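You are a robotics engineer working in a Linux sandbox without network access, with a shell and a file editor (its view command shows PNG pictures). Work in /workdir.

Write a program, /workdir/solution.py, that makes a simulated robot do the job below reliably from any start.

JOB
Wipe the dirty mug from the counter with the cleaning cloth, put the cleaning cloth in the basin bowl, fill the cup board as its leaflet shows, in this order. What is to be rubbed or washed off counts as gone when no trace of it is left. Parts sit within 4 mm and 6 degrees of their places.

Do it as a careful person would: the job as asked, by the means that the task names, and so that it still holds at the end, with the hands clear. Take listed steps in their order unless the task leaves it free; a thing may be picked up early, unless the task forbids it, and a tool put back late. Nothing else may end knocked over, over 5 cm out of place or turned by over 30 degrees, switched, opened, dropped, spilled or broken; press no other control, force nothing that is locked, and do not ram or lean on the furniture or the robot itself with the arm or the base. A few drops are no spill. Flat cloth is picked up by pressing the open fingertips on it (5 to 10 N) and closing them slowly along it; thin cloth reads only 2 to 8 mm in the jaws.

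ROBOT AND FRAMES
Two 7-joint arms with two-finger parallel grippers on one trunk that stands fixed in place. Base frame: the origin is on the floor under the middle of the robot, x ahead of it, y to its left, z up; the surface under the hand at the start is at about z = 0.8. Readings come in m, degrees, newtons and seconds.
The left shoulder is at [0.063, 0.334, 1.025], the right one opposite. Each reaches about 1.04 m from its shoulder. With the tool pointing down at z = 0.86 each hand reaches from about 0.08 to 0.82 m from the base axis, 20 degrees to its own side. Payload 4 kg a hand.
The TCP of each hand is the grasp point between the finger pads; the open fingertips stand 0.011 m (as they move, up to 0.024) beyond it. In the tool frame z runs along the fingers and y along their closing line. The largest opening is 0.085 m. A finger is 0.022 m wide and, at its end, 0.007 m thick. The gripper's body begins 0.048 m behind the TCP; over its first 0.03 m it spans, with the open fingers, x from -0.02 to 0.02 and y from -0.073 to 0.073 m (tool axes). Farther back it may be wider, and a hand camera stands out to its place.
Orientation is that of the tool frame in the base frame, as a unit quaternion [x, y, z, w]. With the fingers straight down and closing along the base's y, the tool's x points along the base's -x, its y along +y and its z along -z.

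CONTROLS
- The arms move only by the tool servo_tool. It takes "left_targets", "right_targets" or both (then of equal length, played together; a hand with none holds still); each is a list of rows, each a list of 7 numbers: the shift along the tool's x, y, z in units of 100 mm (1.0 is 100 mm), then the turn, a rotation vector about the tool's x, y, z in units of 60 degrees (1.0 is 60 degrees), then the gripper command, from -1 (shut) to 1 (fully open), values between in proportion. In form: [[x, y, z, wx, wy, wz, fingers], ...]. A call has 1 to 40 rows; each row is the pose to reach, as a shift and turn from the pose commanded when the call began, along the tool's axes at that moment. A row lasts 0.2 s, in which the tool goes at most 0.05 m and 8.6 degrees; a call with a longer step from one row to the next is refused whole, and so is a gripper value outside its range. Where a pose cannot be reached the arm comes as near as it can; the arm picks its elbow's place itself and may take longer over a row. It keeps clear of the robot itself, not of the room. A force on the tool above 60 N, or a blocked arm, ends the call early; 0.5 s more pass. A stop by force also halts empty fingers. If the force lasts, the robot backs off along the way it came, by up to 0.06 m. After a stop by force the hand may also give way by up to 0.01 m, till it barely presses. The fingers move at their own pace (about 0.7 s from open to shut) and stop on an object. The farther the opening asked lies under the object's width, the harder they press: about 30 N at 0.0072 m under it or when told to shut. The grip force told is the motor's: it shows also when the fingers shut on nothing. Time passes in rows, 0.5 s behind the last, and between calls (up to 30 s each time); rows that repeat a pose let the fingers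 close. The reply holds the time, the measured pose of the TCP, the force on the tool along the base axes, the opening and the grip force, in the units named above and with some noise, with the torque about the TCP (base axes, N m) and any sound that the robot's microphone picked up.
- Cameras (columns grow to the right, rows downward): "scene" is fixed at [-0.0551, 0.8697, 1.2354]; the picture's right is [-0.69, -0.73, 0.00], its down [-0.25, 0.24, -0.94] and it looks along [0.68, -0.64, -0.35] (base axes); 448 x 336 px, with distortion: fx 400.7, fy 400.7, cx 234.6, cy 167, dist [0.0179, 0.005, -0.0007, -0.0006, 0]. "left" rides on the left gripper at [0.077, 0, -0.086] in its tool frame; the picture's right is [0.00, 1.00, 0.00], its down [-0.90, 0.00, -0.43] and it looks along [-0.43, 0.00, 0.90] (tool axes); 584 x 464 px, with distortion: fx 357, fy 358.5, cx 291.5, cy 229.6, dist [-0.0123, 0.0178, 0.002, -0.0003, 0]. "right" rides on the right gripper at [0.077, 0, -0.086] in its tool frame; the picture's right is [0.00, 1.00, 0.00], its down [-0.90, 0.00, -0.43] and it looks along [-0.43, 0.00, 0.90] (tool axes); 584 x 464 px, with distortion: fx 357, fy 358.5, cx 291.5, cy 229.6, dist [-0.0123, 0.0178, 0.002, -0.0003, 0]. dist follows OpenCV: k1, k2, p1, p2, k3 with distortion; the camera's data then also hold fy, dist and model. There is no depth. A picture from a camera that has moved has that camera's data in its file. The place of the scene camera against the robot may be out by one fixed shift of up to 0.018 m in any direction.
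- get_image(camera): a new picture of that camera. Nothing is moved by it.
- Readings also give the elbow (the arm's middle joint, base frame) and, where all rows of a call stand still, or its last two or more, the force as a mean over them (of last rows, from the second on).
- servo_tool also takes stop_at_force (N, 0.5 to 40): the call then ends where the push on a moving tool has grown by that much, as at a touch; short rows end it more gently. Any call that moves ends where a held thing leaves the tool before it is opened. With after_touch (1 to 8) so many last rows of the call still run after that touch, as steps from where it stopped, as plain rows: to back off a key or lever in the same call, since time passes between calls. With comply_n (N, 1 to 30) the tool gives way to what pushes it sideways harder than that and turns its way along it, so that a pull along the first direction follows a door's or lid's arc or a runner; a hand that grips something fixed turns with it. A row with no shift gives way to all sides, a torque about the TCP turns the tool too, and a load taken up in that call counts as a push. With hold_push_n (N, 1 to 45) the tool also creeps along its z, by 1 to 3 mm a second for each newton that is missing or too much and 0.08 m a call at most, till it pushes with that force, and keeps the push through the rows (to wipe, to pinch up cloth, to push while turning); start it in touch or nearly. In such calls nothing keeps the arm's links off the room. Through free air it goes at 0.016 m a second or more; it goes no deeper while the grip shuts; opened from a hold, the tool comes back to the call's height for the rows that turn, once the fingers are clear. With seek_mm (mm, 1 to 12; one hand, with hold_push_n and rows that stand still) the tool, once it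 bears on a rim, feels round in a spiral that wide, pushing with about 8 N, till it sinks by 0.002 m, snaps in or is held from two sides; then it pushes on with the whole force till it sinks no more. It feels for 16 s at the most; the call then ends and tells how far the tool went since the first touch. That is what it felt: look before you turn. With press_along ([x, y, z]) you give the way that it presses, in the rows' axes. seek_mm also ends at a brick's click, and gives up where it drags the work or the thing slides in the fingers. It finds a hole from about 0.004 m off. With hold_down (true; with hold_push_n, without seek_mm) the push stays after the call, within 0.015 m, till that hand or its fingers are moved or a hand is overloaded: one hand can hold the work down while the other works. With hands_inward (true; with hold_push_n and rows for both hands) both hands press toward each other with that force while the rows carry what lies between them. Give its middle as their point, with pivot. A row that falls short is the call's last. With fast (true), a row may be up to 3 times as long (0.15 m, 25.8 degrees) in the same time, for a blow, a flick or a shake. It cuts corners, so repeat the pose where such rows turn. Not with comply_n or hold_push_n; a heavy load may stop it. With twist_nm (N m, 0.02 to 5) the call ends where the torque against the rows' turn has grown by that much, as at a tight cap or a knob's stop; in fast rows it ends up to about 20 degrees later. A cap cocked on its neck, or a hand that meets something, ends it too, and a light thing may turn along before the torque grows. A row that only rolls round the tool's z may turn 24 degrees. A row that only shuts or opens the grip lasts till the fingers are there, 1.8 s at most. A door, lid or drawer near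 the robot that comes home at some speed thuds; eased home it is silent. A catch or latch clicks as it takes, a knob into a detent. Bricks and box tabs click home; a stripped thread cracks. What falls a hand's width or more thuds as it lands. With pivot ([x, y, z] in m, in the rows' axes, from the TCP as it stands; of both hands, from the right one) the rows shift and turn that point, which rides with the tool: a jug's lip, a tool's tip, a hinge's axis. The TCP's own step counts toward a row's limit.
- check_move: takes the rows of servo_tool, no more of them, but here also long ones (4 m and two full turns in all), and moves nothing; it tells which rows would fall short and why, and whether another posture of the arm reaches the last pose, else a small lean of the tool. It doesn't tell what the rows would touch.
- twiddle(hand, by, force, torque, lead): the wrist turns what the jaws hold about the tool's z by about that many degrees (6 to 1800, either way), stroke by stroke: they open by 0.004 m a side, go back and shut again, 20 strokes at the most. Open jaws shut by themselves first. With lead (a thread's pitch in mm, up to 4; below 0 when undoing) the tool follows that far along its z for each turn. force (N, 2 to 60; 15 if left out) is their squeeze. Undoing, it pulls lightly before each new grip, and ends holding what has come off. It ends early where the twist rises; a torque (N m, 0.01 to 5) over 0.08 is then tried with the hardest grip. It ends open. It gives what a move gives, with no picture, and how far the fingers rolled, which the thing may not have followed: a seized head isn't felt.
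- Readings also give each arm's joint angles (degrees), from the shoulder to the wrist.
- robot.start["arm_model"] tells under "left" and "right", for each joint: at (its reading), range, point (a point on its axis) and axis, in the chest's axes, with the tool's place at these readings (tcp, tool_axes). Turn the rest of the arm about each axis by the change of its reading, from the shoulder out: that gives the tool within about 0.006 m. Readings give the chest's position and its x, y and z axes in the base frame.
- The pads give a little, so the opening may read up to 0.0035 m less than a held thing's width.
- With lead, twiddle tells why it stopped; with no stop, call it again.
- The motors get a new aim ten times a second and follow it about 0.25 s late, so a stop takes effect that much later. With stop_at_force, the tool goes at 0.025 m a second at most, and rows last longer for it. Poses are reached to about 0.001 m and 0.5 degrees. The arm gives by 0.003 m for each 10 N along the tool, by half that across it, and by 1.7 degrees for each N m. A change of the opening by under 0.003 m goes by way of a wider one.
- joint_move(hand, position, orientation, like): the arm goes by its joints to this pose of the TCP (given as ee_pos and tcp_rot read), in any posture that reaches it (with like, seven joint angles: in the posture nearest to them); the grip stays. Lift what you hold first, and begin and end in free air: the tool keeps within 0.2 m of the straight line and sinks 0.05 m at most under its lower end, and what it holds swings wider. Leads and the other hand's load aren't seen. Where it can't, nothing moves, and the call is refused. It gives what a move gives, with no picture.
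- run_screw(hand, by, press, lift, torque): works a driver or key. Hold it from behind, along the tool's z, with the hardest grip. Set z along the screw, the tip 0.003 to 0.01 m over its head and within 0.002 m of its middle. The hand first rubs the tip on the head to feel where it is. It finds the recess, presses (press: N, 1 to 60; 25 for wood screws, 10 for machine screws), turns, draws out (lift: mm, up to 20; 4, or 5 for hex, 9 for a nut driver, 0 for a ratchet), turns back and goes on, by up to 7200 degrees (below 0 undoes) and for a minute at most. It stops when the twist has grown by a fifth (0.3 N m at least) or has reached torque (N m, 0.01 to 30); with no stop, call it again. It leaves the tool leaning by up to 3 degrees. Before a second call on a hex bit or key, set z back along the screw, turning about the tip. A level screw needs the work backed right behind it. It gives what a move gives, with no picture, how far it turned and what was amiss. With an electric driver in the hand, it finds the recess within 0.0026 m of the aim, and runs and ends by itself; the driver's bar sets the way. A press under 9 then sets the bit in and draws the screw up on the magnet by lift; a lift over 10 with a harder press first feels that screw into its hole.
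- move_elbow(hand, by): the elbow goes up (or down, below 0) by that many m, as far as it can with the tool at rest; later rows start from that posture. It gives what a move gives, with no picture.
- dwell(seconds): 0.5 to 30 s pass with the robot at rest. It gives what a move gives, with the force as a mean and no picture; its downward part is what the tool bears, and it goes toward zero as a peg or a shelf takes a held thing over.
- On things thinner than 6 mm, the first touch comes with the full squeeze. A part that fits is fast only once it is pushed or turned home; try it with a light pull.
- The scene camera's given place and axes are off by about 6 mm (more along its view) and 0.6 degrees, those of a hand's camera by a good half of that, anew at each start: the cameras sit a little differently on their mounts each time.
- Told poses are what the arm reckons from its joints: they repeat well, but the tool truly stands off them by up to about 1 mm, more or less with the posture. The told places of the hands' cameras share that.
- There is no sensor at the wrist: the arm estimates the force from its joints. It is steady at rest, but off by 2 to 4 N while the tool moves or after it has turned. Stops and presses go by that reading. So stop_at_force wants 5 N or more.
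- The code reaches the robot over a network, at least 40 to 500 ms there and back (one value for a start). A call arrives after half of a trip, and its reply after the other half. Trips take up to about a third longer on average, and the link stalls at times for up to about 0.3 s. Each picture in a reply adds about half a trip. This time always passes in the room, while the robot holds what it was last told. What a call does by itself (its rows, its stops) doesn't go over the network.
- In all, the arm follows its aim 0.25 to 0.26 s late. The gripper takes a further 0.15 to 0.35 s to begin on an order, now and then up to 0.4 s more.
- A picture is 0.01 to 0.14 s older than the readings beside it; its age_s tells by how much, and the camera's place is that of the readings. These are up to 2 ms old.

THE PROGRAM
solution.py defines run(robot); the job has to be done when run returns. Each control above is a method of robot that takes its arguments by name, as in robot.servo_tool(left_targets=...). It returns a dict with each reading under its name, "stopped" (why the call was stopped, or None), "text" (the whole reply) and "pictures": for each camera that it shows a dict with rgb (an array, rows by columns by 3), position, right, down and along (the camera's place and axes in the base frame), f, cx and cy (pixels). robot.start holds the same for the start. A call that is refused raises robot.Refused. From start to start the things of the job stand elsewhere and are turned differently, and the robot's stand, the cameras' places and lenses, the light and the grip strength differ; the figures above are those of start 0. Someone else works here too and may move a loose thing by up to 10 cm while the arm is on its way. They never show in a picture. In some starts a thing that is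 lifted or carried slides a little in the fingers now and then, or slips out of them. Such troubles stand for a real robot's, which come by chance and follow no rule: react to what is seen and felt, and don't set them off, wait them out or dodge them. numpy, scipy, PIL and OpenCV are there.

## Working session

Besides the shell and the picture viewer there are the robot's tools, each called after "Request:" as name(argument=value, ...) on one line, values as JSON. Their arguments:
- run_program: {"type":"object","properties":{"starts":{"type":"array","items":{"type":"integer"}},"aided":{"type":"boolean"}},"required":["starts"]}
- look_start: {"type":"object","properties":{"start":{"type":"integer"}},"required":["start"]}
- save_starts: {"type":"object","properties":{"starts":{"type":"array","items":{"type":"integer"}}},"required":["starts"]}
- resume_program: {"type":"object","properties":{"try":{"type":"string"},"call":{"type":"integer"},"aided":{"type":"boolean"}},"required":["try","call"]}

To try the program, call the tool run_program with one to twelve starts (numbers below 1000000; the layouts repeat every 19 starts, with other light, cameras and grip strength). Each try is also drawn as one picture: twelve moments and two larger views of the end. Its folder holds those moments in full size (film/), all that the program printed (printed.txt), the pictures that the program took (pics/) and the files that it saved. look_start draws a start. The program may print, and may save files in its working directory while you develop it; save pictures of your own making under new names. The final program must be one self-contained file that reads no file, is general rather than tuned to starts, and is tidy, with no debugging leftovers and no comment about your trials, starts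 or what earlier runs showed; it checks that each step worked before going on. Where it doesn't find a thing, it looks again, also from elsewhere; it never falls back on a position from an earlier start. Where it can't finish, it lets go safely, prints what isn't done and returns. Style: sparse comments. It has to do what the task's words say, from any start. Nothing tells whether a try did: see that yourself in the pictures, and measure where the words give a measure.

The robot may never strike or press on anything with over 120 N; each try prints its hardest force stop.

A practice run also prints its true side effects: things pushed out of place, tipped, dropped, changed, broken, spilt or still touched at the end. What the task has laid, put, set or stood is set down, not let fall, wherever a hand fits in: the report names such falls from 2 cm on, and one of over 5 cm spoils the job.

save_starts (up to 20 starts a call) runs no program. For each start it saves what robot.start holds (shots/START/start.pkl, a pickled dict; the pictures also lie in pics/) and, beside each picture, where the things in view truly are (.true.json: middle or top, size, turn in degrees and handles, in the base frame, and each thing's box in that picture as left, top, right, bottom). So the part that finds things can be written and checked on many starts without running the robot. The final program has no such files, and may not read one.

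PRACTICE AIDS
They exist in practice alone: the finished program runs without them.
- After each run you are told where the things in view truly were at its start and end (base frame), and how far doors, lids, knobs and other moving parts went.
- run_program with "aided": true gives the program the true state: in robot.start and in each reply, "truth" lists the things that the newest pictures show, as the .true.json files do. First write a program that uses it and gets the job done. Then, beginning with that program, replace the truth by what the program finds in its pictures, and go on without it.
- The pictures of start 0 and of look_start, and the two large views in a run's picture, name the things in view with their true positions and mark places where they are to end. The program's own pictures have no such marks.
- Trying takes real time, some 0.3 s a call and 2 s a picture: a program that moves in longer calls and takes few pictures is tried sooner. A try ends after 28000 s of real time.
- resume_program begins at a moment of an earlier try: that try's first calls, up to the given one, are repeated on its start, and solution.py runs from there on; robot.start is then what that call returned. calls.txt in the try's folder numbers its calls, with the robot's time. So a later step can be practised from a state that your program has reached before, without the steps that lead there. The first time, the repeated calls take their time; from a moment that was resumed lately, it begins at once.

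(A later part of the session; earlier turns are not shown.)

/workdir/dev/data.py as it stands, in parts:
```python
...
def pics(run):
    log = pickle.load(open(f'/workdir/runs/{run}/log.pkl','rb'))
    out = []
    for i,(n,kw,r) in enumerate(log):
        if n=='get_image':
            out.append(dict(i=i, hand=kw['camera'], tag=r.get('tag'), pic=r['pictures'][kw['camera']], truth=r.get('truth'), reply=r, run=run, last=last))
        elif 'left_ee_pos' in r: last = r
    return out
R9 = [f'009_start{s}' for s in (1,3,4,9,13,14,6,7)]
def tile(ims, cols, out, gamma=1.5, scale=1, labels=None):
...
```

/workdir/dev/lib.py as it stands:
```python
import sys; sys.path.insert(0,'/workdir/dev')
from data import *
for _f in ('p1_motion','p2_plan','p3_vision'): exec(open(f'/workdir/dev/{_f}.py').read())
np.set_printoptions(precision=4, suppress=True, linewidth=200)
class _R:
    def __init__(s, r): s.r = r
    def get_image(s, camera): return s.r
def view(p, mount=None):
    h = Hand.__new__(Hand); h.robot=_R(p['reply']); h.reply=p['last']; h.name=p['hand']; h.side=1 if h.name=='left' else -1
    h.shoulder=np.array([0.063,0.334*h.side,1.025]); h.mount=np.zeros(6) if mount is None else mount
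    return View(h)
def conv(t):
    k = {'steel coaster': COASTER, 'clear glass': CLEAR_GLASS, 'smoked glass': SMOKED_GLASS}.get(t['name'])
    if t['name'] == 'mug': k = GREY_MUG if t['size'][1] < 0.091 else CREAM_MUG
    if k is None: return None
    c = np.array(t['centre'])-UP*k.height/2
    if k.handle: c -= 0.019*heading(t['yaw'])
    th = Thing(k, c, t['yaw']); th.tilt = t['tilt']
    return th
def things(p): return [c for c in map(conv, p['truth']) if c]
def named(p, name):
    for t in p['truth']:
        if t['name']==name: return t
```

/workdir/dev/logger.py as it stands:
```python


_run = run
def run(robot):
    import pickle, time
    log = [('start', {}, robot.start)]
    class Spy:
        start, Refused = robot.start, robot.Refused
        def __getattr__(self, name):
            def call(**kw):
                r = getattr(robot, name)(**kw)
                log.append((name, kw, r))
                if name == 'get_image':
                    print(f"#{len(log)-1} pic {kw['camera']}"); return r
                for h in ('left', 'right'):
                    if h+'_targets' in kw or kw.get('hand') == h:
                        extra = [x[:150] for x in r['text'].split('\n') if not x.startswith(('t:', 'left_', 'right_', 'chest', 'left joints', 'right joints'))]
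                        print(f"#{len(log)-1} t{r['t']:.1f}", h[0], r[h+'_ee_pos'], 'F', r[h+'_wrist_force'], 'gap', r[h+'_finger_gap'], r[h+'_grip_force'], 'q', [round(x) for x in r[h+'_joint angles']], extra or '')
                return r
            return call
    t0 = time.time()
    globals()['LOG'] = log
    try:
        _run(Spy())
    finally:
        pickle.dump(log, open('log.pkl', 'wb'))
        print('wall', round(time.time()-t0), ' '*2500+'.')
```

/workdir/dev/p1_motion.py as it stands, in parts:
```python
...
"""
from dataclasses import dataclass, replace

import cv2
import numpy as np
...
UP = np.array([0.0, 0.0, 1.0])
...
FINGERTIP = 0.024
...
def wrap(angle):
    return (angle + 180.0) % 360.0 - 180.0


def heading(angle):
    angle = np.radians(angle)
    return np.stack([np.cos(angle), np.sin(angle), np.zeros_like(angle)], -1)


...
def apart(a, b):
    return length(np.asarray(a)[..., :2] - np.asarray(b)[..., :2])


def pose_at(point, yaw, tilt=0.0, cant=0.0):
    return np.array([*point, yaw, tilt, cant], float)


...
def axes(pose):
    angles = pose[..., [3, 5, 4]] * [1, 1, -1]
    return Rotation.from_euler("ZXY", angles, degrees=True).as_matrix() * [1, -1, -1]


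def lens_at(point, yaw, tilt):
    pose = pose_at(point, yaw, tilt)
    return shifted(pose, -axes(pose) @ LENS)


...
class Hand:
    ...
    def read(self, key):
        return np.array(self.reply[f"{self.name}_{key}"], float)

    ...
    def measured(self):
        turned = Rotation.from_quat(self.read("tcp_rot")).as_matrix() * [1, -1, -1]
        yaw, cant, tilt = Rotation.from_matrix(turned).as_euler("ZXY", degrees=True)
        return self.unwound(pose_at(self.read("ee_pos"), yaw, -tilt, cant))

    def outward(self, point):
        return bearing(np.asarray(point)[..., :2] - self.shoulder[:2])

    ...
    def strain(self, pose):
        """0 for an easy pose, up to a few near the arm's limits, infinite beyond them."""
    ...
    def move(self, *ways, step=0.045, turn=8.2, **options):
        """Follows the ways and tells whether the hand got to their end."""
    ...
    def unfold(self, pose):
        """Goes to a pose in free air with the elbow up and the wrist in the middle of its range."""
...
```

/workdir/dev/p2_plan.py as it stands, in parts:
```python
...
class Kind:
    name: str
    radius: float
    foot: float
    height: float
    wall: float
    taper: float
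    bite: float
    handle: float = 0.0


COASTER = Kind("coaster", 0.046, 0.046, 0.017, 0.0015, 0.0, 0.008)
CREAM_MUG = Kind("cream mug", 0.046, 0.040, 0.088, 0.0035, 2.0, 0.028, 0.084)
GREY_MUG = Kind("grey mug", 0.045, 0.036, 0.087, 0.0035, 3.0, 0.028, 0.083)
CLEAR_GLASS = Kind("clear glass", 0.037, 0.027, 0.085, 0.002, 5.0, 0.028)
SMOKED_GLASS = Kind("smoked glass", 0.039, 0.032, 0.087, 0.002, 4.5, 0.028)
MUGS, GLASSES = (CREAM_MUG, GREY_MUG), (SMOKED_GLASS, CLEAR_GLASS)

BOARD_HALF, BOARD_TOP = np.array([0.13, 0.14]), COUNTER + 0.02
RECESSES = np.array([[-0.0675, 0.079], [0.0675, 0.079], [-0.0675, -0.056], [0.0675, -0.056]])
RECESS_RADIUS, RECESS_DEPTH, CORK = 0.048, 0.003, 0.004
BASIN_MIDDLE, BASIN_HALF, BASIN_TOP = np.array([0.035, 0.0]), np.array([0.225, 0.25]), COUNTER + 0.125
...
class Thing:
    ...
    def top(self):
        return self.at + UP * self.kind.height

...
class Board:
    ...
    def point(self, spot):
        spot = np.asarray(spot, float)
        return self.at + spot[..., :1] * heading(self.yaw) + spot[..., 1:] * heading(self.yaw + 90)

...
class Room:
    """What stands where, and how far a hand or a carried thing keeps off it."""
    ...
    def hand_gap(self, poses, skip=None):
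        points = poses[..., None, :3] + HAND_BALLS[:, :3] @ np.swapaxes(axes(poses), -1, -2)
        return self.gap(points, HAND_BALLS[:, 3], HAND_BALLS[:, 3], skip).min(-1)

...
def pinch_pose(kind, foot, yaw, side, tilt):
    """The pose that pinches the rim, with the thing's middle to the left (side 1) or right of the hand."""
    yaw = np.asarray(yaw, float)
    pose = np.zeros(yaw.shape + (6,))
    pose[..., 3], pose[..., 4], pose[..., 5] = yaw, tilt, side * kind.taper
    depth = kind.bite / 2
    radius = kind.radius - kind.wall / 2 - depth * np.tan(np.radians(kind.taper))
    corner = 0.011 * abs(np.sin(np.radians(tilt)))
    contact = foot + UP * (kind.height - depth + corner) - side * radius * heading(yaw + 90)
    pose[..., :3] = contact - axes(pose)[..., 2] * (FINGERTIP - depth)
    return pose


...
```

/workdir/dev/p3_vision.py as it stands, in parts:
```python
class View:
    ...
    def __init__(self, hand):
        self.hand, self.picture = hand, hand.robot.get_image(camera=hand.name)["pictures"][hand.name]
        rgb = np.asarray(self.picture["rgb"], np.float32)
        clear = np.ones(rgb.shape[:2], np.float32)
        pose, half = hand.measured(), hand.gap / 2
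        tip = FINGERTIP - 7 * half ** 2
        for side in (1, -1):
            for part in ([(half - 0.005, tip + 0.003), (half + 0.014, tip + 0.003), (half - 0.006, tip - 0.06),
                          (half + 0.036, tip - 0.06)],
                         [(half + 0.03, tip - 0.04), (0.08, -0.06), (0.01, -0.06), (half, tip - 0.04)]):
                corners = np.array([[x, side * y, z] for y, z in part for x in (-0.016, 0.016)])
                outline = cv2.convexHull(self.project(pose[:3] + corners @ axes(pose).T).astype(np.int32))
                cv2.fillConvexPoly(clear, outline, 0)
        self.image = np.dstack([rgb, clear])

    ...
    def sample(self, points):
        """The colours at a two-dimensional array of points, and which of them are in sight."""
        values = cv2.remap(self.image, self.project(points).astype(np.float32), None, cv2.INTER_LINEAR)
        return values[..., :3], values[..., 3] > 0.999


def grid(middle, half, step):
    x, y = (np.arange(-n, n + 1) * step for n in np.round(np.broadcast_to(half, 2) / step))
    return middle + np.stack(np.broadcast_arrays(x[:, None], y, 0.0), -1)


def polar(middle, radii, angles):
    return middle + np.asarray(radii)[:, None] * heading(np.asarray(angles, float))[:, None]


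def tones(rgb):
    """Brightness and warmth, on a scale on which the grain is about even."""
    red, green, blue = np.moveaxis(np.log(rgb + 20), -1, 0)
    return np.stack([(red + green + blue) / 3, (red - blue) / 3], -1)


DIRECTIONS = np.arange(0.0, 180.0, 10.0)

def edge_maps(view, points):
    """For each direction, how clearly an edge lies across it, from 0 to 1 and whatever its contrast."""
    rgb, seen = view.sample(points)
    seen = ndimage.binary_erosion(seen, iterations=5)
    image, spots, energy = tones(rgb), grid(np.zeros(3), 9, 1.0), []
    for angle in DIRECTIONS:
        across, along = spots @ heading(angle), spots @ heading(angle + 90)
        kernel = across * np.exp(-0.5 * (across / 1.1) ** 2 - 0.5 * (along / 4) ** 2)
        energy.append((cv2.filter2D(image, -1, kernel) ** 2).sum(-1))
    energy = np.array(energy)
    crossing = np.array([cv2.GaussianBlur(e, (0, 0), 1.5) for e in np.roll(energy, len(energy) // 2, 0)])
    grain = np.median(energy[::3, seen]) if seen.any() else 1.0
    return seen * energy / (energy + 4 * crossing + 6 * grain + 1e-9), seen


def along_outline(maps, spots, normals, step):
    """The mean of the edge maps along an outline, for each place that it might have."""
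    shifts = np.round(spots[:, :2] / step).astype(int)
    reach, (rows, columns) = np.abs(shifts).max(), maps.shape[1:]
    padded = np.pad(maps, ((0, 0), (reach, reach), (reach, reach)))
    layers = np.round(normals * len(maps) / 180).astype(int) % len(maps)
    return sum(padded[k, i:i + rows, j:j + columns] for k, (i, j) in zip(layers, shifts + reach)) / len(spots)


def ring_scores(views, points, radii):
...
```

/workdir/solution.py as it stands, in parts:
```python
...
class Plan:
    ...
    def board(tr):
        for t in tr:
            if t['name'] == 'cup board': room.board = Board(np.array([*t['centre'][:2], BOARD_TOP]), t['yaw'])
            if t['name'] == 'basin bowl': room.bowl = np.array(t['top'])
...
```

View /tmp/b.png

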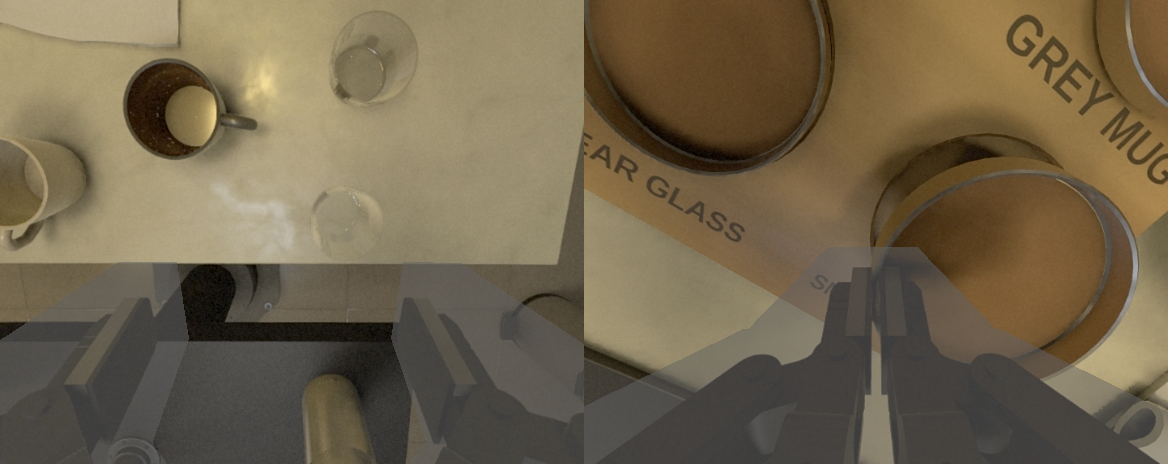

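```bash
cd /workdir && sed -i 's/for x in (-0.016, 0.016)/for x in (-0.014, 0.014)/; s/(half - 0.005, tip + 0.003), (half + 0.014, tip + 0.003), (half - 0.006/(half - 0.004, tip + 0.002), (half + 0.012, tip + 0.002), (half - 0.004/' dev/p3_vision.py && cat > /tmp/t1.py <<'E'
exec(open('/workdir/dev/lib.py').read())
ims=[]
for run in ('009_start3','009_start14'):
    P=[p for p in pics(run) if p['tag']=='survey']
    V=[view(p) for p in P[:4]]
    pts=grid(np.array([0.45,-0.3,0.887]),(0.23,0.3),0.001)
    radii=np.array([0.0365,0.0385])
    for v in V[:2]:
        ims.append(v.sample(pts)[0]*1.4); ims.append(edge_maps(v,pts)[0].max(0)*255); ims.append(ring_scores([v],pts,radii).max(0)*300)
tile(ims,3,'/tmp/a.png',gamma=1,scale=0.75)
E
python3 /tmp/t1.py
```

```text
(no output)
```

View /tmp/a.png

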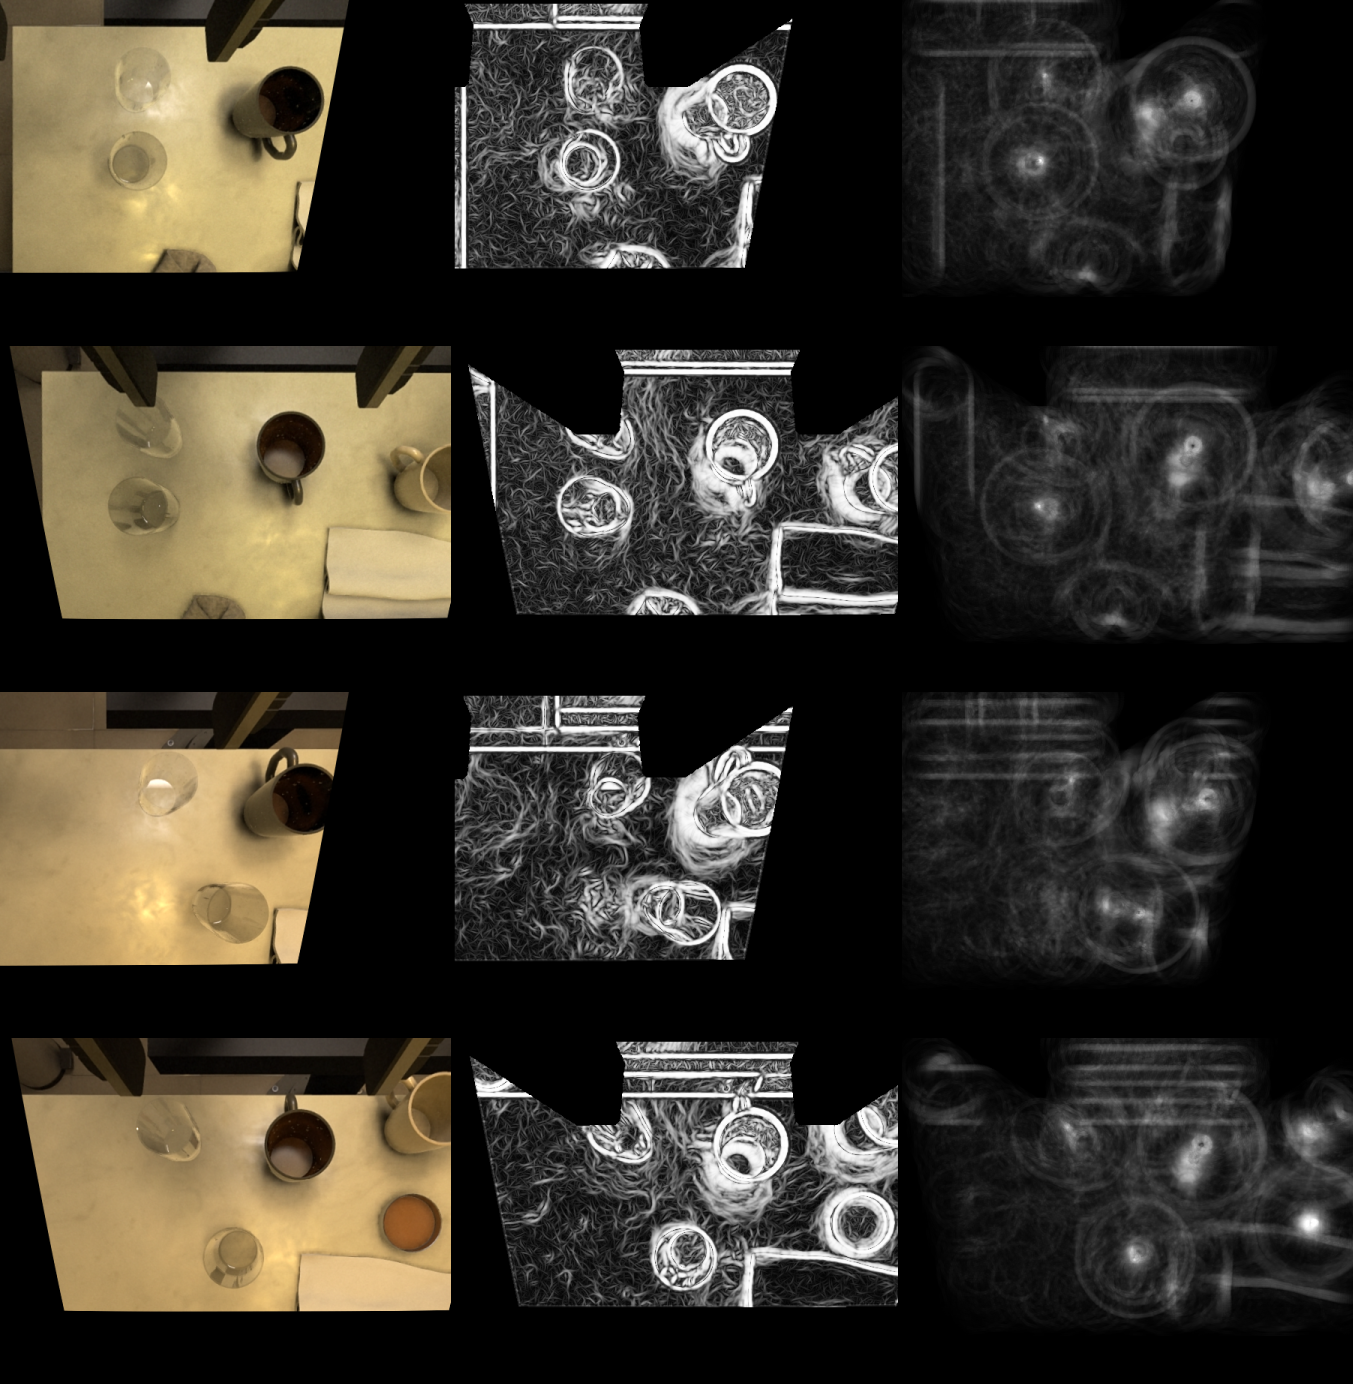

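```bash
cd /workdir && cat > /tmp/t2.py <<'E'
exec(open('/workdir/dev/lib.py').read())
ims=[];lab=[]
for kind in (COASTER,CREAM_MUG,GREY_MUG,SMOKED_GLASS,CLEAR_GLASS):
  for run in ('009_start1','009_start4','009_start9','009_start7'):
    for tag in ('before','after'):
      for p in pics(run)[::(1 if tag=='before' else -1)]:
        if p['tag']!=tag: continue
        v=view(p); T=[t for t in things(p) if apart(t.at,v.picture['position'])<0.03]
        if not T or max(T,key=lambda t:t.top[2]).kind is not kind: continue
        t=[t for t in T if t.kind is kind][0]
        im=v.sample(grid(t.top,0.055,0.0005))[0]; ims.append(im*150/np.percentile(im,90)); break
tile(ims,8,'/tmp/a.png',gamma=1.3)
E
python3 /tmp/t2.py
```

```text
(no output)
```

View /tmp/a.png

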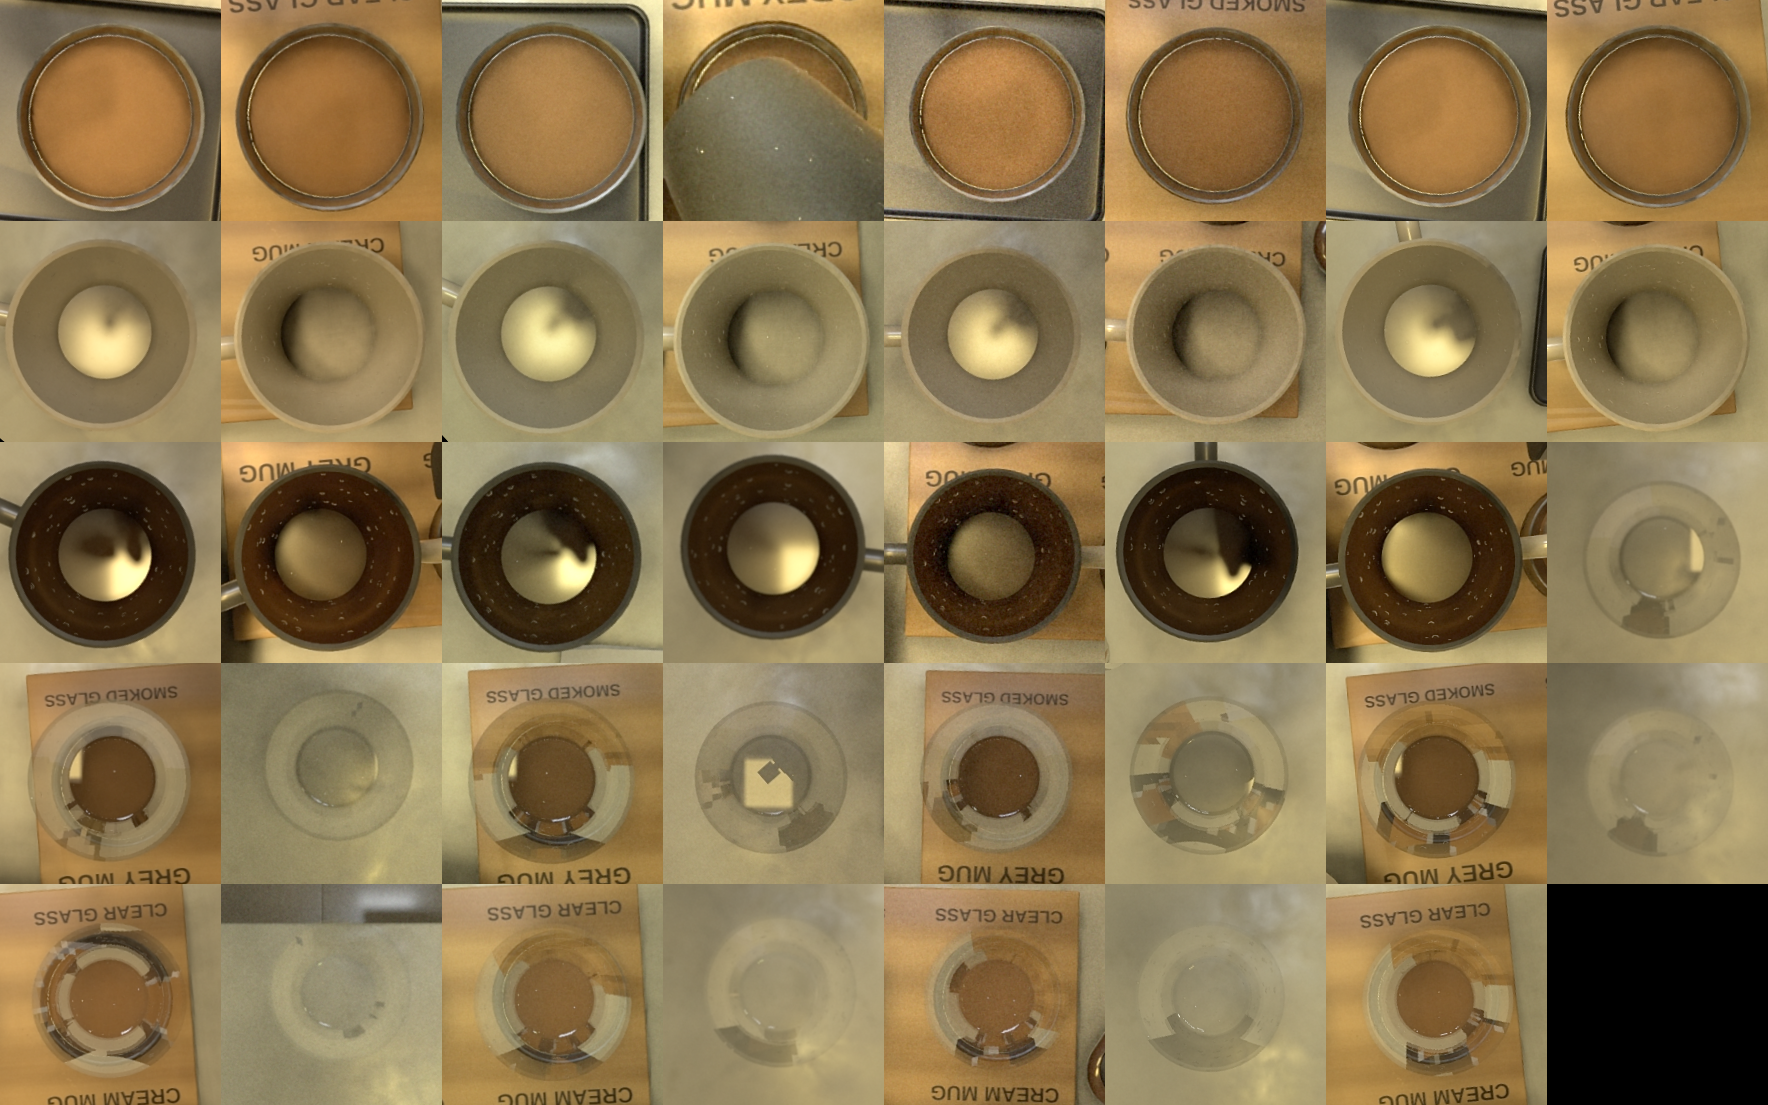

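```bash
cd /workdir && python3 - <<'E'
s=open('dev/p3_vision.py').read()
a=s.index('def edge_maps'); b=s.index('def along_outline')
s=s[:a]+'''def edge_maps(view, points):
    """For each direction, how clearly a sharp edge lies across it, from 0 to 1 whatever its contrast."""
    rgb, seen = view.sample(points)
    seen = ndimage.binary_erosion(seen, iterations=5, border_value=1)
    image, spots, energy = tones(rgb), grid(np.zeros(3), 11, 1.0), []
    for angle in DIRECTIONS:
        across, along = spots @ heading(angle), spots @ heading(angle + 90)
        kernel = across * np.exp(-0.5 * (across / 1.2) ** 2 - 0.5 * (along / 5) ** 2)
        energy.append((cv2.filter2D(image, -1, kernel) ** 2).sum(-1))
    around = np.array([cv2.GaussianBlur(layer, (0, 0), 5) for layer in energy])
    energy = np.array(energy)
    crossing = np.roll(energy, len(energy) // 2, 0)
    grain = np.median(energy[::3, seen]) if seen.any() else 1.0
    return seen * np.maximum(energy - 0.8 * around, 0) / (energy + 4 * crossing + 4 * grain + 1e-9), seen


'''+s[b:]
open('dev/p3_vision.py','w').write(s)
E
cat > /tmp/t3.py <<'E'
exec(open('/workdir/dev/lib.py').read())
ang=np.arange(0,360,5.)
def ringval(maps,seen,pts,c,radii,step):
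    P=polar(c,radii,ang); ij=(P-pts[0,0])[...,:2]/step
    k=np.broadcast_to((np.round(ang/10).astype(int)%18)[:,None],ij.shape[:2])
    return ndimage.map_coordinates(maps,[k,ij[...,0],ij[...,1]],order=1).mean(0)
res={}
for run in R9:
  for p in pics(run):
    if p['tag'] not in('before','survey'): continue
    v=view(p)
    for t in things(p):
        if t.at[2]>0.81: continue
        h=v.picture['position'][2]-t.top[2]; step=h/357
        if p['tag']=='before' and apart(t.at,v.picture['position'])>0.03: continue
        pts=grid(t.top,0.06,step)
        if v.sample(pts)[1].mean()<0.97: continue
        maps,seen=edge_maps(v,pts)
        S=sum(along_outline(maps,(t.kind.radius-d)*heading(ang),ang,step)**2 for d in (-0.0005,0.0005,0.0015,0.0025,0.0035))*(apart(pts,t.at)<0.009)
        c=pts[np.unravel_index(S.argmax(),S.shape)]
        R=res.setdefault(t.kind.name,dict(rim=[],floor=[]))
        if p['tag']=='before': R['rim'].append(ringval(maps,seen,pts,c,np.arange(0.034,0.049,0.0005),step))
        F=[]
        for z in (0,0.004,0.008,0.012,0.016,0.02):
            c2=c-UP*(t.kind.height-z); q=grid(c2,0.052,step*(h+t.kind.height)/h)
            m,s=edge_maps(v,q); F.append(ringval(m,s,q,c2,np.arange(0.022,0.047,0.0005),q[1,0,0]-q[0,0,0]))
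        R['floor'].append(F)
for k,R in res.items():
    print(k,len(R['rim']),len(R['floor']))
    print(' rim',' '.join(f'{r*1000:.1f}:{x:.2f}' for r,x in zip(np.arange(0.034,0.049,0.0005),np.mean(R['rim'],0)) if x>0.17))
    F=np.mean(R['floor'],0)
    print(' floor',[(z,round(22+0.5*f.argmax(),1),round(float(f.max()),2)) for z,f in zip((0,4,8,12,16,20),F)])
E
python3 /tmp/t3.py | sed 's/np.float64//g'
```

```text
grey mug 10 24
 rim 41.5:0.24 42.0:0.31 42.5:0.24 44.0:0.21 44.5:0.25 45.0:0.33 45.5:0.43 46.0:0.36 46.5:0.24
 floor [(0, (34.5), 0.45), (4, (33.5), 0.48), (8, (33.0), 0.49), (12, (32.5), 0.47), (16, (32.0), 0.42), (20, (31.5), 0.38)]
coaster 32 81
 rim 38.5:0.25 39.0:0.28 39.5:0.30 40.0:0.32 40.5:0.28 41.0:0.18 43.5:0.25 44.0:0.32 44.5:0.32 45.0:0.27 45.5:0.26 46.0:0.26 46.5:0.21
 floor [(0, (44.0), 0.32), (4, (43.0), 0.33), (8, (42.5), 0.34), (12, (45.5), 0.39), (16, (44.5), 0.47), (20, (45.0), 0.42)]
cream mug 8 19
 rim 42.5:0.31 43.0:0.44 43.5:0.41 44.0:0.26 44.5:0.19
 floor [(0, (35.0), 0.45), (4, (34.5), 0.48), (8, (34.0), 0.48), (12, (33.5), 0.47), (16, (33.0), 0.45), (20, (32.5), 0.44)]
smoked glass 9 15
 rim 37.5:0.23 38.0:0.22 38.5:0.20 39.0:0.26 39.5:0.36 40.0:0.33 40.5:0.19
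 floor [(0, (32.0), 0.37), (4, (31.5), 0.36), (8, (31.0), 0.36), (12, (30.5), 0.34), (16, (30.0), 0.33), (20, (29.5), 0.31)]
clear glass 10 17
 rim 35.5:0.21 36.0:0.21 36.5:0.22 37.0:0.27 37.5:0.32 38.0:0.25
 floor [(0, (29.0), 0.25), (4, (28.5), 0.24), (8, (28.0), 0.23), (12, (27.5), 0.22), (16, (35.0), 0.23), (20, (34.5), 0.25)]
```

```bash
cd /workdir && python3 - <<'E'
s=open('dev/p2_plan.py').read()
s=s.replace('''    foot: float
''','''    floor: float
''').replace("taper: float","cant: float").replace("kind.taper","kind.cant")
a=s.index('COASTER = Kind'); b=s.index('MUGS, GLASSES')
s=s[:a]+'''COASTER = Kind("coaster", 0.046, 0.043, 0.017, 0.0017, 0.0, 0.0105)
CREAM_MUG = Kind("cream mug", 0.0465, 0.0345, 0.088, 0.0035, -2.0, 0.03, 0.084)
GREY_MUG = Kind("grey mug", 0.0453, 0.0335, 0.087, 0.0035, -0.5, 0.03, 0.083)
CLEAR_GLASS = Kind("clear glass", 0.0373, 0.0285, 0.085, 0.0018, 4.5, 0.03)
SMOKED_GLASS = Kind("smoked glass", 0.0394, 0.0315, 0.087, 0.0018, 4.0, 0.03)
'''+s[b:]
s=s.replace("0.048, 0.003, 0.004","0.048, 0.006, 0.004")
open('dev/p2_plan.py','w').write(s)
s=open('dev/p1_motion.py').read()
s=s.replace("from dataclasses import dataclass, replace\n","from dataclasses import dataclass, replace\nfrom functools import cached_property\n")
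open('dev/p1_motion.py','w').write(s)
E
cat > dev/p3_vision.py <<'E'


DIRECTIONS, CIRCLE = np.arange(0.0, 180.0, 10.0), np.arange(2.0, 360.0, 5.0)


def grid(middle, half, step):
    x, y = (np.arange(-n, n + 1) * step for n in np.round(np.broadcast_to(half, 2) / step))
    return middle + np.stack(np.broadcast_arrays(x[:, None], y, 0.0), -1)


def polar(middle, radii, angles=CIRCLE):
    return middle + np.asarray(radii)[:, None] * heading(angles)[:, None]


def peak(scores):
    return np.unravel_index(np.argmax(scores), np.shape(scores))


def tones(rgb):
    """Brightness and warmth, on a scale on which the grain is about even."""
    red, green, blue = np.moveaxis(np.log(rgb + 20), -1, 0)
    return np.stack([(red + green + blue) / 3, (red - blue) / 3], -1)


def fill_hull(image, pixels, value):
    cv2.fillConvexPoly(image, cv2.convexHull(pixels.reshape(-1, 2).astype(np.int32)), value)


class View:
    """A hand camera's picture, to be read at points of the room."""

    def __init__(self, hand):
        self.picture = hand.robot.get_image(camera=hand.name)["pictures"][hand.name]
        self.set_mount(hand.mount)
        self.rgb = np.asarray(self.picture["rgb"], np.float32)
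        self.clear = np.ones(self.rgb.shape[:2], np.float32)
        pose, half = hand.measured(), hand.gap / 2
        tip = FINGERTIP - 7 * half ** 2
        finger = [(half - 0.004, tip + 0.002), (half + 0.012, tip + 0.002),
                  (half - 0.004, tip - 0.06), (half + 0.036, tip - 0.06)]
        knuckle = [(half + 0.03, tip - 0.04), (0.08, -0.06), (0.01, -0.06), (half, tip - 0.04)]
        for side in (1, -1):
            for part in (finger, knuckle):
                corners = np.array([[x, side * y, z] for y, z in part for x in (-0.014, 0.014)])
                self.hide(pose[:3] + corners @ axes(pose).T)
        self.open = self.clear.copy()

    def set_mount(self, mount):
        told = np.array([self.picture[key] for key in ("right", "down", "along")], float)
        self.frame = Rotation.from_rotvec(mount[3:]).as_matrix() @ told
        self.lens = self.picture["position"] + mount[:3] @ told

    def project(self, points):
        picture, local = self.picture, (points - self.lens) @ self.frame.T
        x, y = np.moveaxis(local[..., :2] / np.maximum(local[..., 2:], 0.01), -1, 0)
        k1, k2, p1, p2, k3 = picture["dist"]
        square = np.minimum(x * x + y * y, 1.5)
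        stretch = 1 + square * (k1 + square * (k2 + square * k3)) + 2 * (p1 * y + p2 * x)
        return np.stack([picture["f"] * (x * stretch + p2 * square) + picture["cx"],
                         picture["fy"] * (y * stretch + p1 * square) + picture["cy"]], -1)

    def read(self, image, points):
        return cv2.remap(image, self.project(points).astype(np.float32), None, cv2.INTER_LINEAR)

    def colours(self, points):
        return self.read(self.rgb, points)

    def sees(self, points):
        return self.read(self.clear, points) > 0.999

    def hide(self, points):
        fill_hull(self.clear, self.project(points), 0)

    @cached_property
    def plan_view(self):
        """The points, one metre under the lens, of the picture that it would take looking straight down."""
        step = 1 / self.picture["f"]
        points = grid(self.lens - UP, 1.3, 10 * step)
        seen = points[self.sees(points)]
        return grid((seen.min(0) + seen.max(0)) / 2, np.ptp(seen[:, :2], axis=0) / 2 + 10 * step, step)

    @cached_property
    def edges(self):
        """For each direction, how clearly a sharp edge lies across it, from 0 to 1 whatever its contrast."""
        seen = ndimage.binary_erosion(self.read(self.open, self.plan_view) > 0.999, iterations=6)
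        image, spots, energy = tones(self.colours(self.plan_view)), grid(np.zeros(3), 11, 1.0), []
        for angle in DIRECTIONS:
            across, along = spots @ heading(angle), spots @ heading(angle + 90)
            slope = cv2.filter2D(image, -1, across * np.exp(-0.5 * (across / 1.2) ** 2 - 0.5 * (along / 5) ** 2))
            energy.append(slope[..., 0] ** 2 + slope[..., 1] ** 2)
        around = np.array([cv2.GaussianBlur(layer * seen, (0, 0), 5) for layer in energy])
        energy = np.array(energy)
        clutter = np.roll(energy, len(energy) // 2, 0) + np.median(energy[::3, seen]) + 1e-9
        return seen * np.maximum(energy - 0.8 * around, 0) / (energy + 4 * clutter)

    def in_plan(self, points):
        slopes = (points - self.lens)[..., :2] / (self.lens - points)[..., 2:]
        return (self.lens[:2] + slopes - self.plan_view[0, 0, :2]) * self.picture["f"]

    def edge_at(self, points, normals):
        layers = np.broadcast_to(np.round(normals / 10) % len(DIRECTIONS), points.shape[:-1])
        return ndimage.map_coordinates(self.edges, [layers, *np.moveaxis(self.in_plan(points), -1, 0)], order=1)

    def rings(self, middles, radii):
        """For a level ring round each point: the mean edge on it, and the share of it that is in sight."""
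        scale = self.picture["f"] / (self.lens[2] - middles[0, 0, 2])
        shifts = np.round(polar(0, radii)[..., :2] * scale).astype(int)
        reach, (rows, columns) = np.abs(shifts).max(), self.edges.shape[1:]
        clear = np.pad(self.read(self.clear, self.plan_view), reach)
        edges = np.pad(self.edges, ((0, 0), (reach, reach), (reach, reach))) * clear
        total = np.zeros((2, rows, columns), np.float32)
        for angle, spots in zip(CIRCLE, shifts + reach):
            windows = [np.s_[i:i + rows, j:j + columns] for i, j in spots]
            layer = edges[round(angle / 10) % len(DIRECTIONS)]
            total[0] += np.maximum(layer[windows[0]], layer[windows[-1]])
            total[1] += clear[windows[0]]
        where = self.in_plan(middles)[..., ::-1].astype(np.float32)
        return np.array([cv2.remap(part, where, None, cv2.INTER_CUBIC) for part in total]) / len(CIRCLE)


def ring_scores(views, middles, *radii):
    edge, sight = sum(view.rings(middles, radii) for view in views)
    return edge / np.maximum(sight, 0.75)


def vessel_scores(views, kind, feet):
    rim = ring_scores(views, feet + UP * kind.height, kind.radius, kind.radius - kind.wall)
    return 0.65 * rim + 0.35 * ring_scores(views, feet + UP * CORK, kind.floor)
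E
cat > /tmp/t1.py <<'E'
exec(open('/workdir/dev/lib.py').read())
import time
for run in R9:
    P=[p for p in pics(run) if p['tag']=='survey']
    V=[view(p) for p in P]; t0=time.time()
    T=[t for p in P for t in things(p)]
    b=named(P[-1],'cup board'); B=Board(np.array([*b['centre'][:2],BOARD_TOP]),b['yaw'])
    for v in V: v.edges; v.hide(B.point((BOARD_HALF+0.005)*[[1,1],[1,-1],[-1,1],[-1,-1]]))
    out=[]
    for kind,n in ((COASTER,4),(GREY_MUG,1),(CREAM_MUG,1),(SMOKED_GLASS,1),(CLEAR_GLASS,1)):
        pts=grid(np.array([0.47,0,0.803 if kind is COASTER else 0.8]),(0.28,0.72),0.001)
        S=vessel_scores(V,kind,pts); o=kind.name[:5]+':'
        for k in range(n+1):
            i=peak(S); t=min(T,key=lambda t:apart(t.at,pts[i]))
            o+=f" {S[i]:.2f}{t.kind.name[:2] if apart(t.at,pts[i])<0.012 else '--'}"
            S[apart(pts,pts[i])<0.06]=0
            if k<n:
                for v in V: v.hide(np.array([polar(pts[i]+UP*h,[kind.radius+0.008]) for h in (0,kind.height)]))
        out.append(o)
    print(run[9:],round(time.time()-t0,1),' | '.join(out))
E
python3 /tmp/t1.py
```

```text
1 7.8 coast: 0.55co 0.55co 0.48co 0.47co 0.28-- | grey : 0.55gr 0.53cr | cream: 0.58cr 0.30sm | smoke: 0.46sm 0.32cl | clear: 0.39cl 0.23--
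3 7.3 coast: 0.58co 0.57co 0.56co 0.43co 0.30-- | grey : 0.44gr 0.43cr | cream: 0.47cr 0.30-- | smoke: 0.58sm 0.33cl | clear: 0.47cl 0.30--
4 7.4 coast: 0.51co 0.47co 0.40co 0.36co 0.29-- | grey : 0.44gr 0.32cr | cream: 0.33cr 0.28-- | smoke: 0.39sm 0.29cl | clear: 0.39cl 0.27--
9 7.7 coast: 0.42co 0.39co 0.39co 0.38co 0.30-- | grey : 0.57gr 0.43cr | cream: 0.47cr 0.27sm | smoke: 0.44sm 0.28cl | clear: 0.35cl 0.28--
13 7.5 coast: 0.57co 0.56co 0.54co 0.53co 0.29-- | grey : 0.50cr 0.45gr | cream: 0.44gr 0.26sm | smoke: 0.51sm 0.31cl | clear: 0.31cl 0.28--
14 7.3 coast: 0.57co 0.57co 0.55co 0.37co 0.29-- | grey : 0.37gr 0.36cr | cream: 0.37cr 0.29-- | smoke: 0.31sm 0.31cl | clear: 0.29cl 0.26--
6 7.5 coast: 0.49co 0.46co 0.45co 0.38co 0.28-- | grey : 0.59gr 0.41cr | cream: 0.47cr 0.38sm | smoke: 0.38sm 0.27cl | clear: 0.37cl 0.25--
7 7.2 coast: 0.61co 0.59co 0.58co 0.56co 0.31-- | grey : 0.57gr 0.51cr | cream: 0.59cr 0.28sm | smoke: 0.44sm 0.40cl | clear: 0.44cl 0.28--
```

```bash
cd /workdir && cat >> dev/p2_plan.py <<'E'


def plan_look(room, hand, point, height, turn=0.0, handle=None):
    """A pose with the camera right over a point, or as nearly so as the arm allows."""
    ahead = hand.outward(point)
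    options = np.array([(back, swing, tilt) for back in (0.0, -0.04, 0.04, 0.08, 0.14)
                        for swing in range(-75, 76, 25) for tilt in (4, 11, 18, 25, 33, 42)])
    poses = np.array([lens_at(point + UP * height - back * heading(ahead), ahead + turn + swing, tilt)
                      for back, swing, tilt in options])
    cost = hand.strain(poses) + np.abs(options - [0, 0, 20]) @ [100, 1 / 120, 1 / 25]
    cost += 50 * (room.hand_gap(poses) < 0.025)
    if handle is not None:
        cost += 2 * (np.abs(np.abs(wrap(handle - poses[:, 3])) - 125) < 30)
    return poses[cost.argmin()] if cost.min() < 50 else None
E
cat > dev/collect.py <<'E'


def run(robot):
    room = Room(); L, R = Hand(robot, 'left'), Hand(robot, 'right')
    def shot(hand, tag):
        r = robot.get_image(camera=hand.name); r['tag'] = tag
        for t in r['truth']:
            if t['name'] == 'cup board': room.board = Board(np.array([*t['centre'][:2], BOARD_TOP]), t['yaw'])
            if t['name'] == 'basin bowl': room.bowl = np.array(t['top'])
    def go(hand, p, tag):
        if not hand.move(p, p): print('NOT THERE', p)
        shot(hand, tag)
    R.unfold(pose_at([0.5, -0.4, 1.12], -10, 15)); L.unfold(pose_at([0.5, 0.4, 1.12], 10, 15))
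    go(R, lens_at([0.72, -0.2, 1.26], 0, 33), 'basin')
    for dy in (-0.02, -0.18, -0.34, -0.5): go(R, lens_at([room.bowl[0]-0.39, room.bowl[1]+dy, 1.2], 0, 18), 'survey')
    go(R, plan_look(room, R, np.array([room.bowl[0]-0.11, room.bowl[1]-0.382, 0.82]), 0.3), 'cloth')
    for dy in (0.04, 0.26, 0.48): go(L, lens_at([room.bowl[0]-0.39, room.bowl[1]+dy, 1.2], 0, 18), 'survey')
    go(L, lens_at([room.bowl[0]-0.22, room.bowl[1]+0.36, 1.22], 0, 25), 'survey')
    for turn, h in ((-65, 0.3), (0, 0.22), (65, 0.3)): go(L, plan_look(room, L, room.board.at, h, turn), 'board')
    go(L, lens_at([room.bowl[0]-0.15, room.bowl[1]+0.17, 1.17], -20, 38), 'basin')
E
cat dev/p1_motion.py dev/p2_plan.py dev/collect.py dev/logger.py > solution.py && python3 dev/fake.py 1 3 4 | grep -v "^#" | cut -c1-100
```

```text
===== 1
wall 0                                                                                              
TIME 42
===== 3
wall 0                                                                                              
TIME 45
===== 4
wall 0                                                                                              
TIME 45
```

Request:
run_program(starts=[19,21,24,27,29,30,31,34,16,36,37,33], aided=true)

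```text
start 19: the program ran to its end; ended at 51 s after 30 calls; force stops 0; side effects: none; picture: runs/010_start19/film.png
truly, at the start (base frame, m): cleaning cloth middle [0.735, -0.382, 0.815], its own corners [[0.678, -0.374, 0.822], [0.762, -0.396, 0.834], [0.795, -0.313, 0.804], [0.715, -0.307, 0.813]], 41% lying open; mug middle [0.442, -0.179, 0.844], turned -88.0 degrees; basin bowl top [0.845, 0.0, 0.828], turned -90.0 degrees; cup board middle [0.613, 0.404, 0.81], turned -90.0 degrees; steel coaster middle [0.386, 0.116, 0.812], turned -1.0 degrees; mug middle [0.403, -0.045, 0.844], turned 177.0 degrees; steel coaster middle [0.387, 0.23, 0.812], turned -1.0 degrees; steel coaster middle [0.389, 0.344, 0.812], turned -1.0 degrees; clear glass middle [0.405, -0.314, 0.843], turned 171.0 degrees; steel coaster middle [0.391, 0.458, 0.812], turned -1.0 degrees; smoked glass middle [0.529, -0.342, 0.844], turned 130.0 degrees; long tray middle [0.388, 0.287, 0.804], turned -91.0 degrees; towel middle [0.647, -0.014, 0.841], its own corners [[0.559, 0.173, 0.809], [0.519, -0.188, 0.809], [0.756, -0.195, 0.834], [0.756, 0.169, 0.832]], 45% lying open
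truly, at the end (base frame, m): cleaning cloth middle [0.735, -0.382, 0.815], its own corners [[0.678, -0.374, 0.822], [0.762, -0.396, 0.834], [0.795, -0.313, 0.804], [0.715, -0.307, 0.813]], 41% lying open; mug middle [0.442, -0.179, 0.844], turned -88.0 degrees; basin bowl top [0.845, 0.0, 0.828], turned -90.0 degrees; cup board middle [0.613, 0.404, 0.81], turned -90.0 degrees; steel coaster middle [0.386, 0.116, 0.812], turned -1.0 degrees; mug middle [0.403, -0.045, 0.844], turned 177.0 degrees; steel coaster middle [0.387, 0.23, 0.812], turned -1.0 degrees; steel coaster middle [0.389, 0.344, 0.812], turned -1.0 degrees; clear glass middle [0.405, -0.314, 0.843], turned 171.0 degrees; steel coaster middle [0.391, 0.458, 0.812], turned -1.0 degrees; smoked glass middle [0.529, -0.342, 0.844], turned 130.0 degrees; towel middle [0.647, -0.014, 0.841], its own corners [[0.559, 0.173, 0.809], [0.519, -0.188, 0.809], [0.756, -0.195, 0.834], [0.756, 0.169, 0.832]], 45% lying open; dish soap pump middle [0.889, -0.608, 0.968], slid to -0.0 (shut 0.0, open 0.014); pop-up plug middle [0.89, 0.0, 0.839], slid to -0.0 (shut 0.0, open 0.011); dish soap bottle middle [0.891, -0.612, 0.874], turned -152.0 degrees; tap lever middle [1.015, 0.017, 1.103], turned to -0.0 degrees (shut 0.0, open 24.0)
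truly, parts that move: top right vanity drawer slides from 0 (shut) to 465 (open) mm: 0 at the start, 0 to 0 on the way, 0 at the end; top left vanity drawer slides from 0 (shut) to 465 (open) mm: 0 at the start, 0 to 0 on the way, 0 at the end; tap lever turns from 0 (shut) to 24 (open) degrees: -0 at the start, -0 to -0 on the way, -0 at the end; tap heat collar turns from -45 (shut) to 45 (open) degrees: -33 at the start, -33 to -33 on the way, -33 at the end; dish soap pump slides from 0 (shut) to 14 (open) mm: -0 at the start, -0 to -0 on the way, -0 at the end; pop-up plug slides from 0 (shut) to 11 (open) mm: -0 at the start, -0 to -0 on the way, -0 at the end
                                                                                                                                                                                                                                                                                                                                                                                                                                                                                                                                                                                                                                                                                                                                                                                                                                                                                                                                                                                                                                                                                                                                                                                                                                                                                                                                                                                                                                                                                                                                                                                                                                                                                                                                                                                           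                                                                                                                                                                                                                                                                                                                                                                                                                                                                                                                                                                                                                                                                                                                                                                                                       .

start 21: the program ran to its end; ended at 63 s after 30 calls; force stops 0; side effects: none; picture: runs/010_start21/film.png
truly, at the start (base frame, m): cleaning cloth middle [0.735, -0.482, 0.815], its own corners [[0.678, -0.474, 0.822], [0.762, -0.496, 0.834], [0.796, -0.413, 0.804], [0.715, -0.407, 0.813]], 41% lying open; mug middle [0.338, -0.308, 0.844], turned -88.0 degrees; basin bowl top [0.845, -0.1, 0.828], turned -90.0 degrees; cup board middle [0.65, 0.279, 0.81], turned -87.0 degrees; steel coaster middle [0.359, 0.014, 0.812], turned 0.0 degrees; mug middle [0.372, -0.139, 0.844], turned -11.0 degrees; steel coaster middle [0.36, 0.128, 0.812], turned 0.0 degrees; steel coaster middle [0.36, 0.242, 0.812], turned 0.0 degrees; clear glass middle [0.405, -0.474, 0.843], turned 64.0 degrees; steel coaster middle [0.36, 0.356, 0.812], turned 0.0 degrees; smoked glass middle [0.484, -0.342, 0.844], turned -103.0 degrees; towel middle [0.647, -0.114, 0.841], its own corners [[0.559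, 0.073, 0.809], [0.519, -0.288, 0.809], [0.756, -0.295, 0.834], [0.756, 0.069, 0.832]], 45% lying open; long tray middle [0.36, 0.185, 0.804], turned -90.0 degrees; pop-up plug middle [0.89, -0.1, 0.839], slid to -0.0 (shut 0.0, open 0.011)
truly, at the end (base frame, m): cleaning cloth middle [0.735, -0.482, 0.815], its own corners [[0.678, -0.474, 0.822], [0.762, -0.496, 0.834], [0.796, -0.413, 0.804], [0.715, -0.407, 0.813]], 41% lying open; mug middle [0.338, -0.308, 0.844], turned -88.0 degrees; basin bowl top [0.845, -0.1, 0.828], turned -90.0 degrees; cup board middle [0.65, 0.279, 0.81], turned -87.0 degrees; steel coaster middle [0.359, 0.014, 0.812], turned 0.0 degrees; mug middle [0.372, -0.139, 0.844], turned -11.0 degrees; steel coaster middle [0.36, 0.128, 0.812], turned 0.0 degrees; steel coaster middle [0.36, 0.242, 0.812], turned 0.0 degrees; clear glass middle [0.405, -0.474, 0.843], turned 64.0 degrees; steel coaster middle [0.36, 0.356, 0.812], turned 0.0 degrees; smoked glass middle [0.484, -0.342, 0.844], turned -103.0 degrees; towel middle [0.647, -0.114, 0.841], its own corners [[0.559, 0.073, 0.809], [0.519, -0.288, 0.809], [0.756, -0.295, 0.834], [0.756, 0.069, 0.832]], 45% lying open; pop-up plug middle [0.89, -0.1, 0.839], slid to -0.0 (shut 0.0, open 0.011); dish soap bottle middle [0.891, -0.712, 0.874], turned -152.0 degrees; tap lever middle [1.015, -0.082, 1.103], turned to -0.0 degrees (shut 0.0, open 24.0); tray middle [0.971, -0.655, 0.808], turned -90.0 degrees
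truly, parts that move: pop-up plug slides from 0 (shut) to 11 (open) mm: -0 at the start, -0 to -0 on the way, -0 at the end; tap lever turns from 0 (shut) to 24 (open) degrees: -0 at the start, -0 to -0 on the way, -0 at the end; tap heat collar turns from -45 (shut) to 45 (open) degrees: -33 at the start, -33 to -33 on the way, -33 at the end; dish soap pump slides from 0 (shut) to 14 (open) mm: -0 at the start, -0 to -0 on the way, -0 at the end
                                                                                                                                                                                                                                                                                                                                                                                                                                                                                                                                                                                                                                                                                                                                                                                                                                                                                                                                                                                                                                                                                                                                                                                                                                                                                                                                                                                                                                                                                                                                                                                                                                                                                                                                                                                                                                                                                                                                                                                                                          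                                                                                                                                                                                                                                                                                                                                                                                                                                                                                                                                                                        .

start 24: the program ran to its end; ended at 51 s after 30 calls; force stops 0; side effects: none; picture: runs/010_start24/film.png
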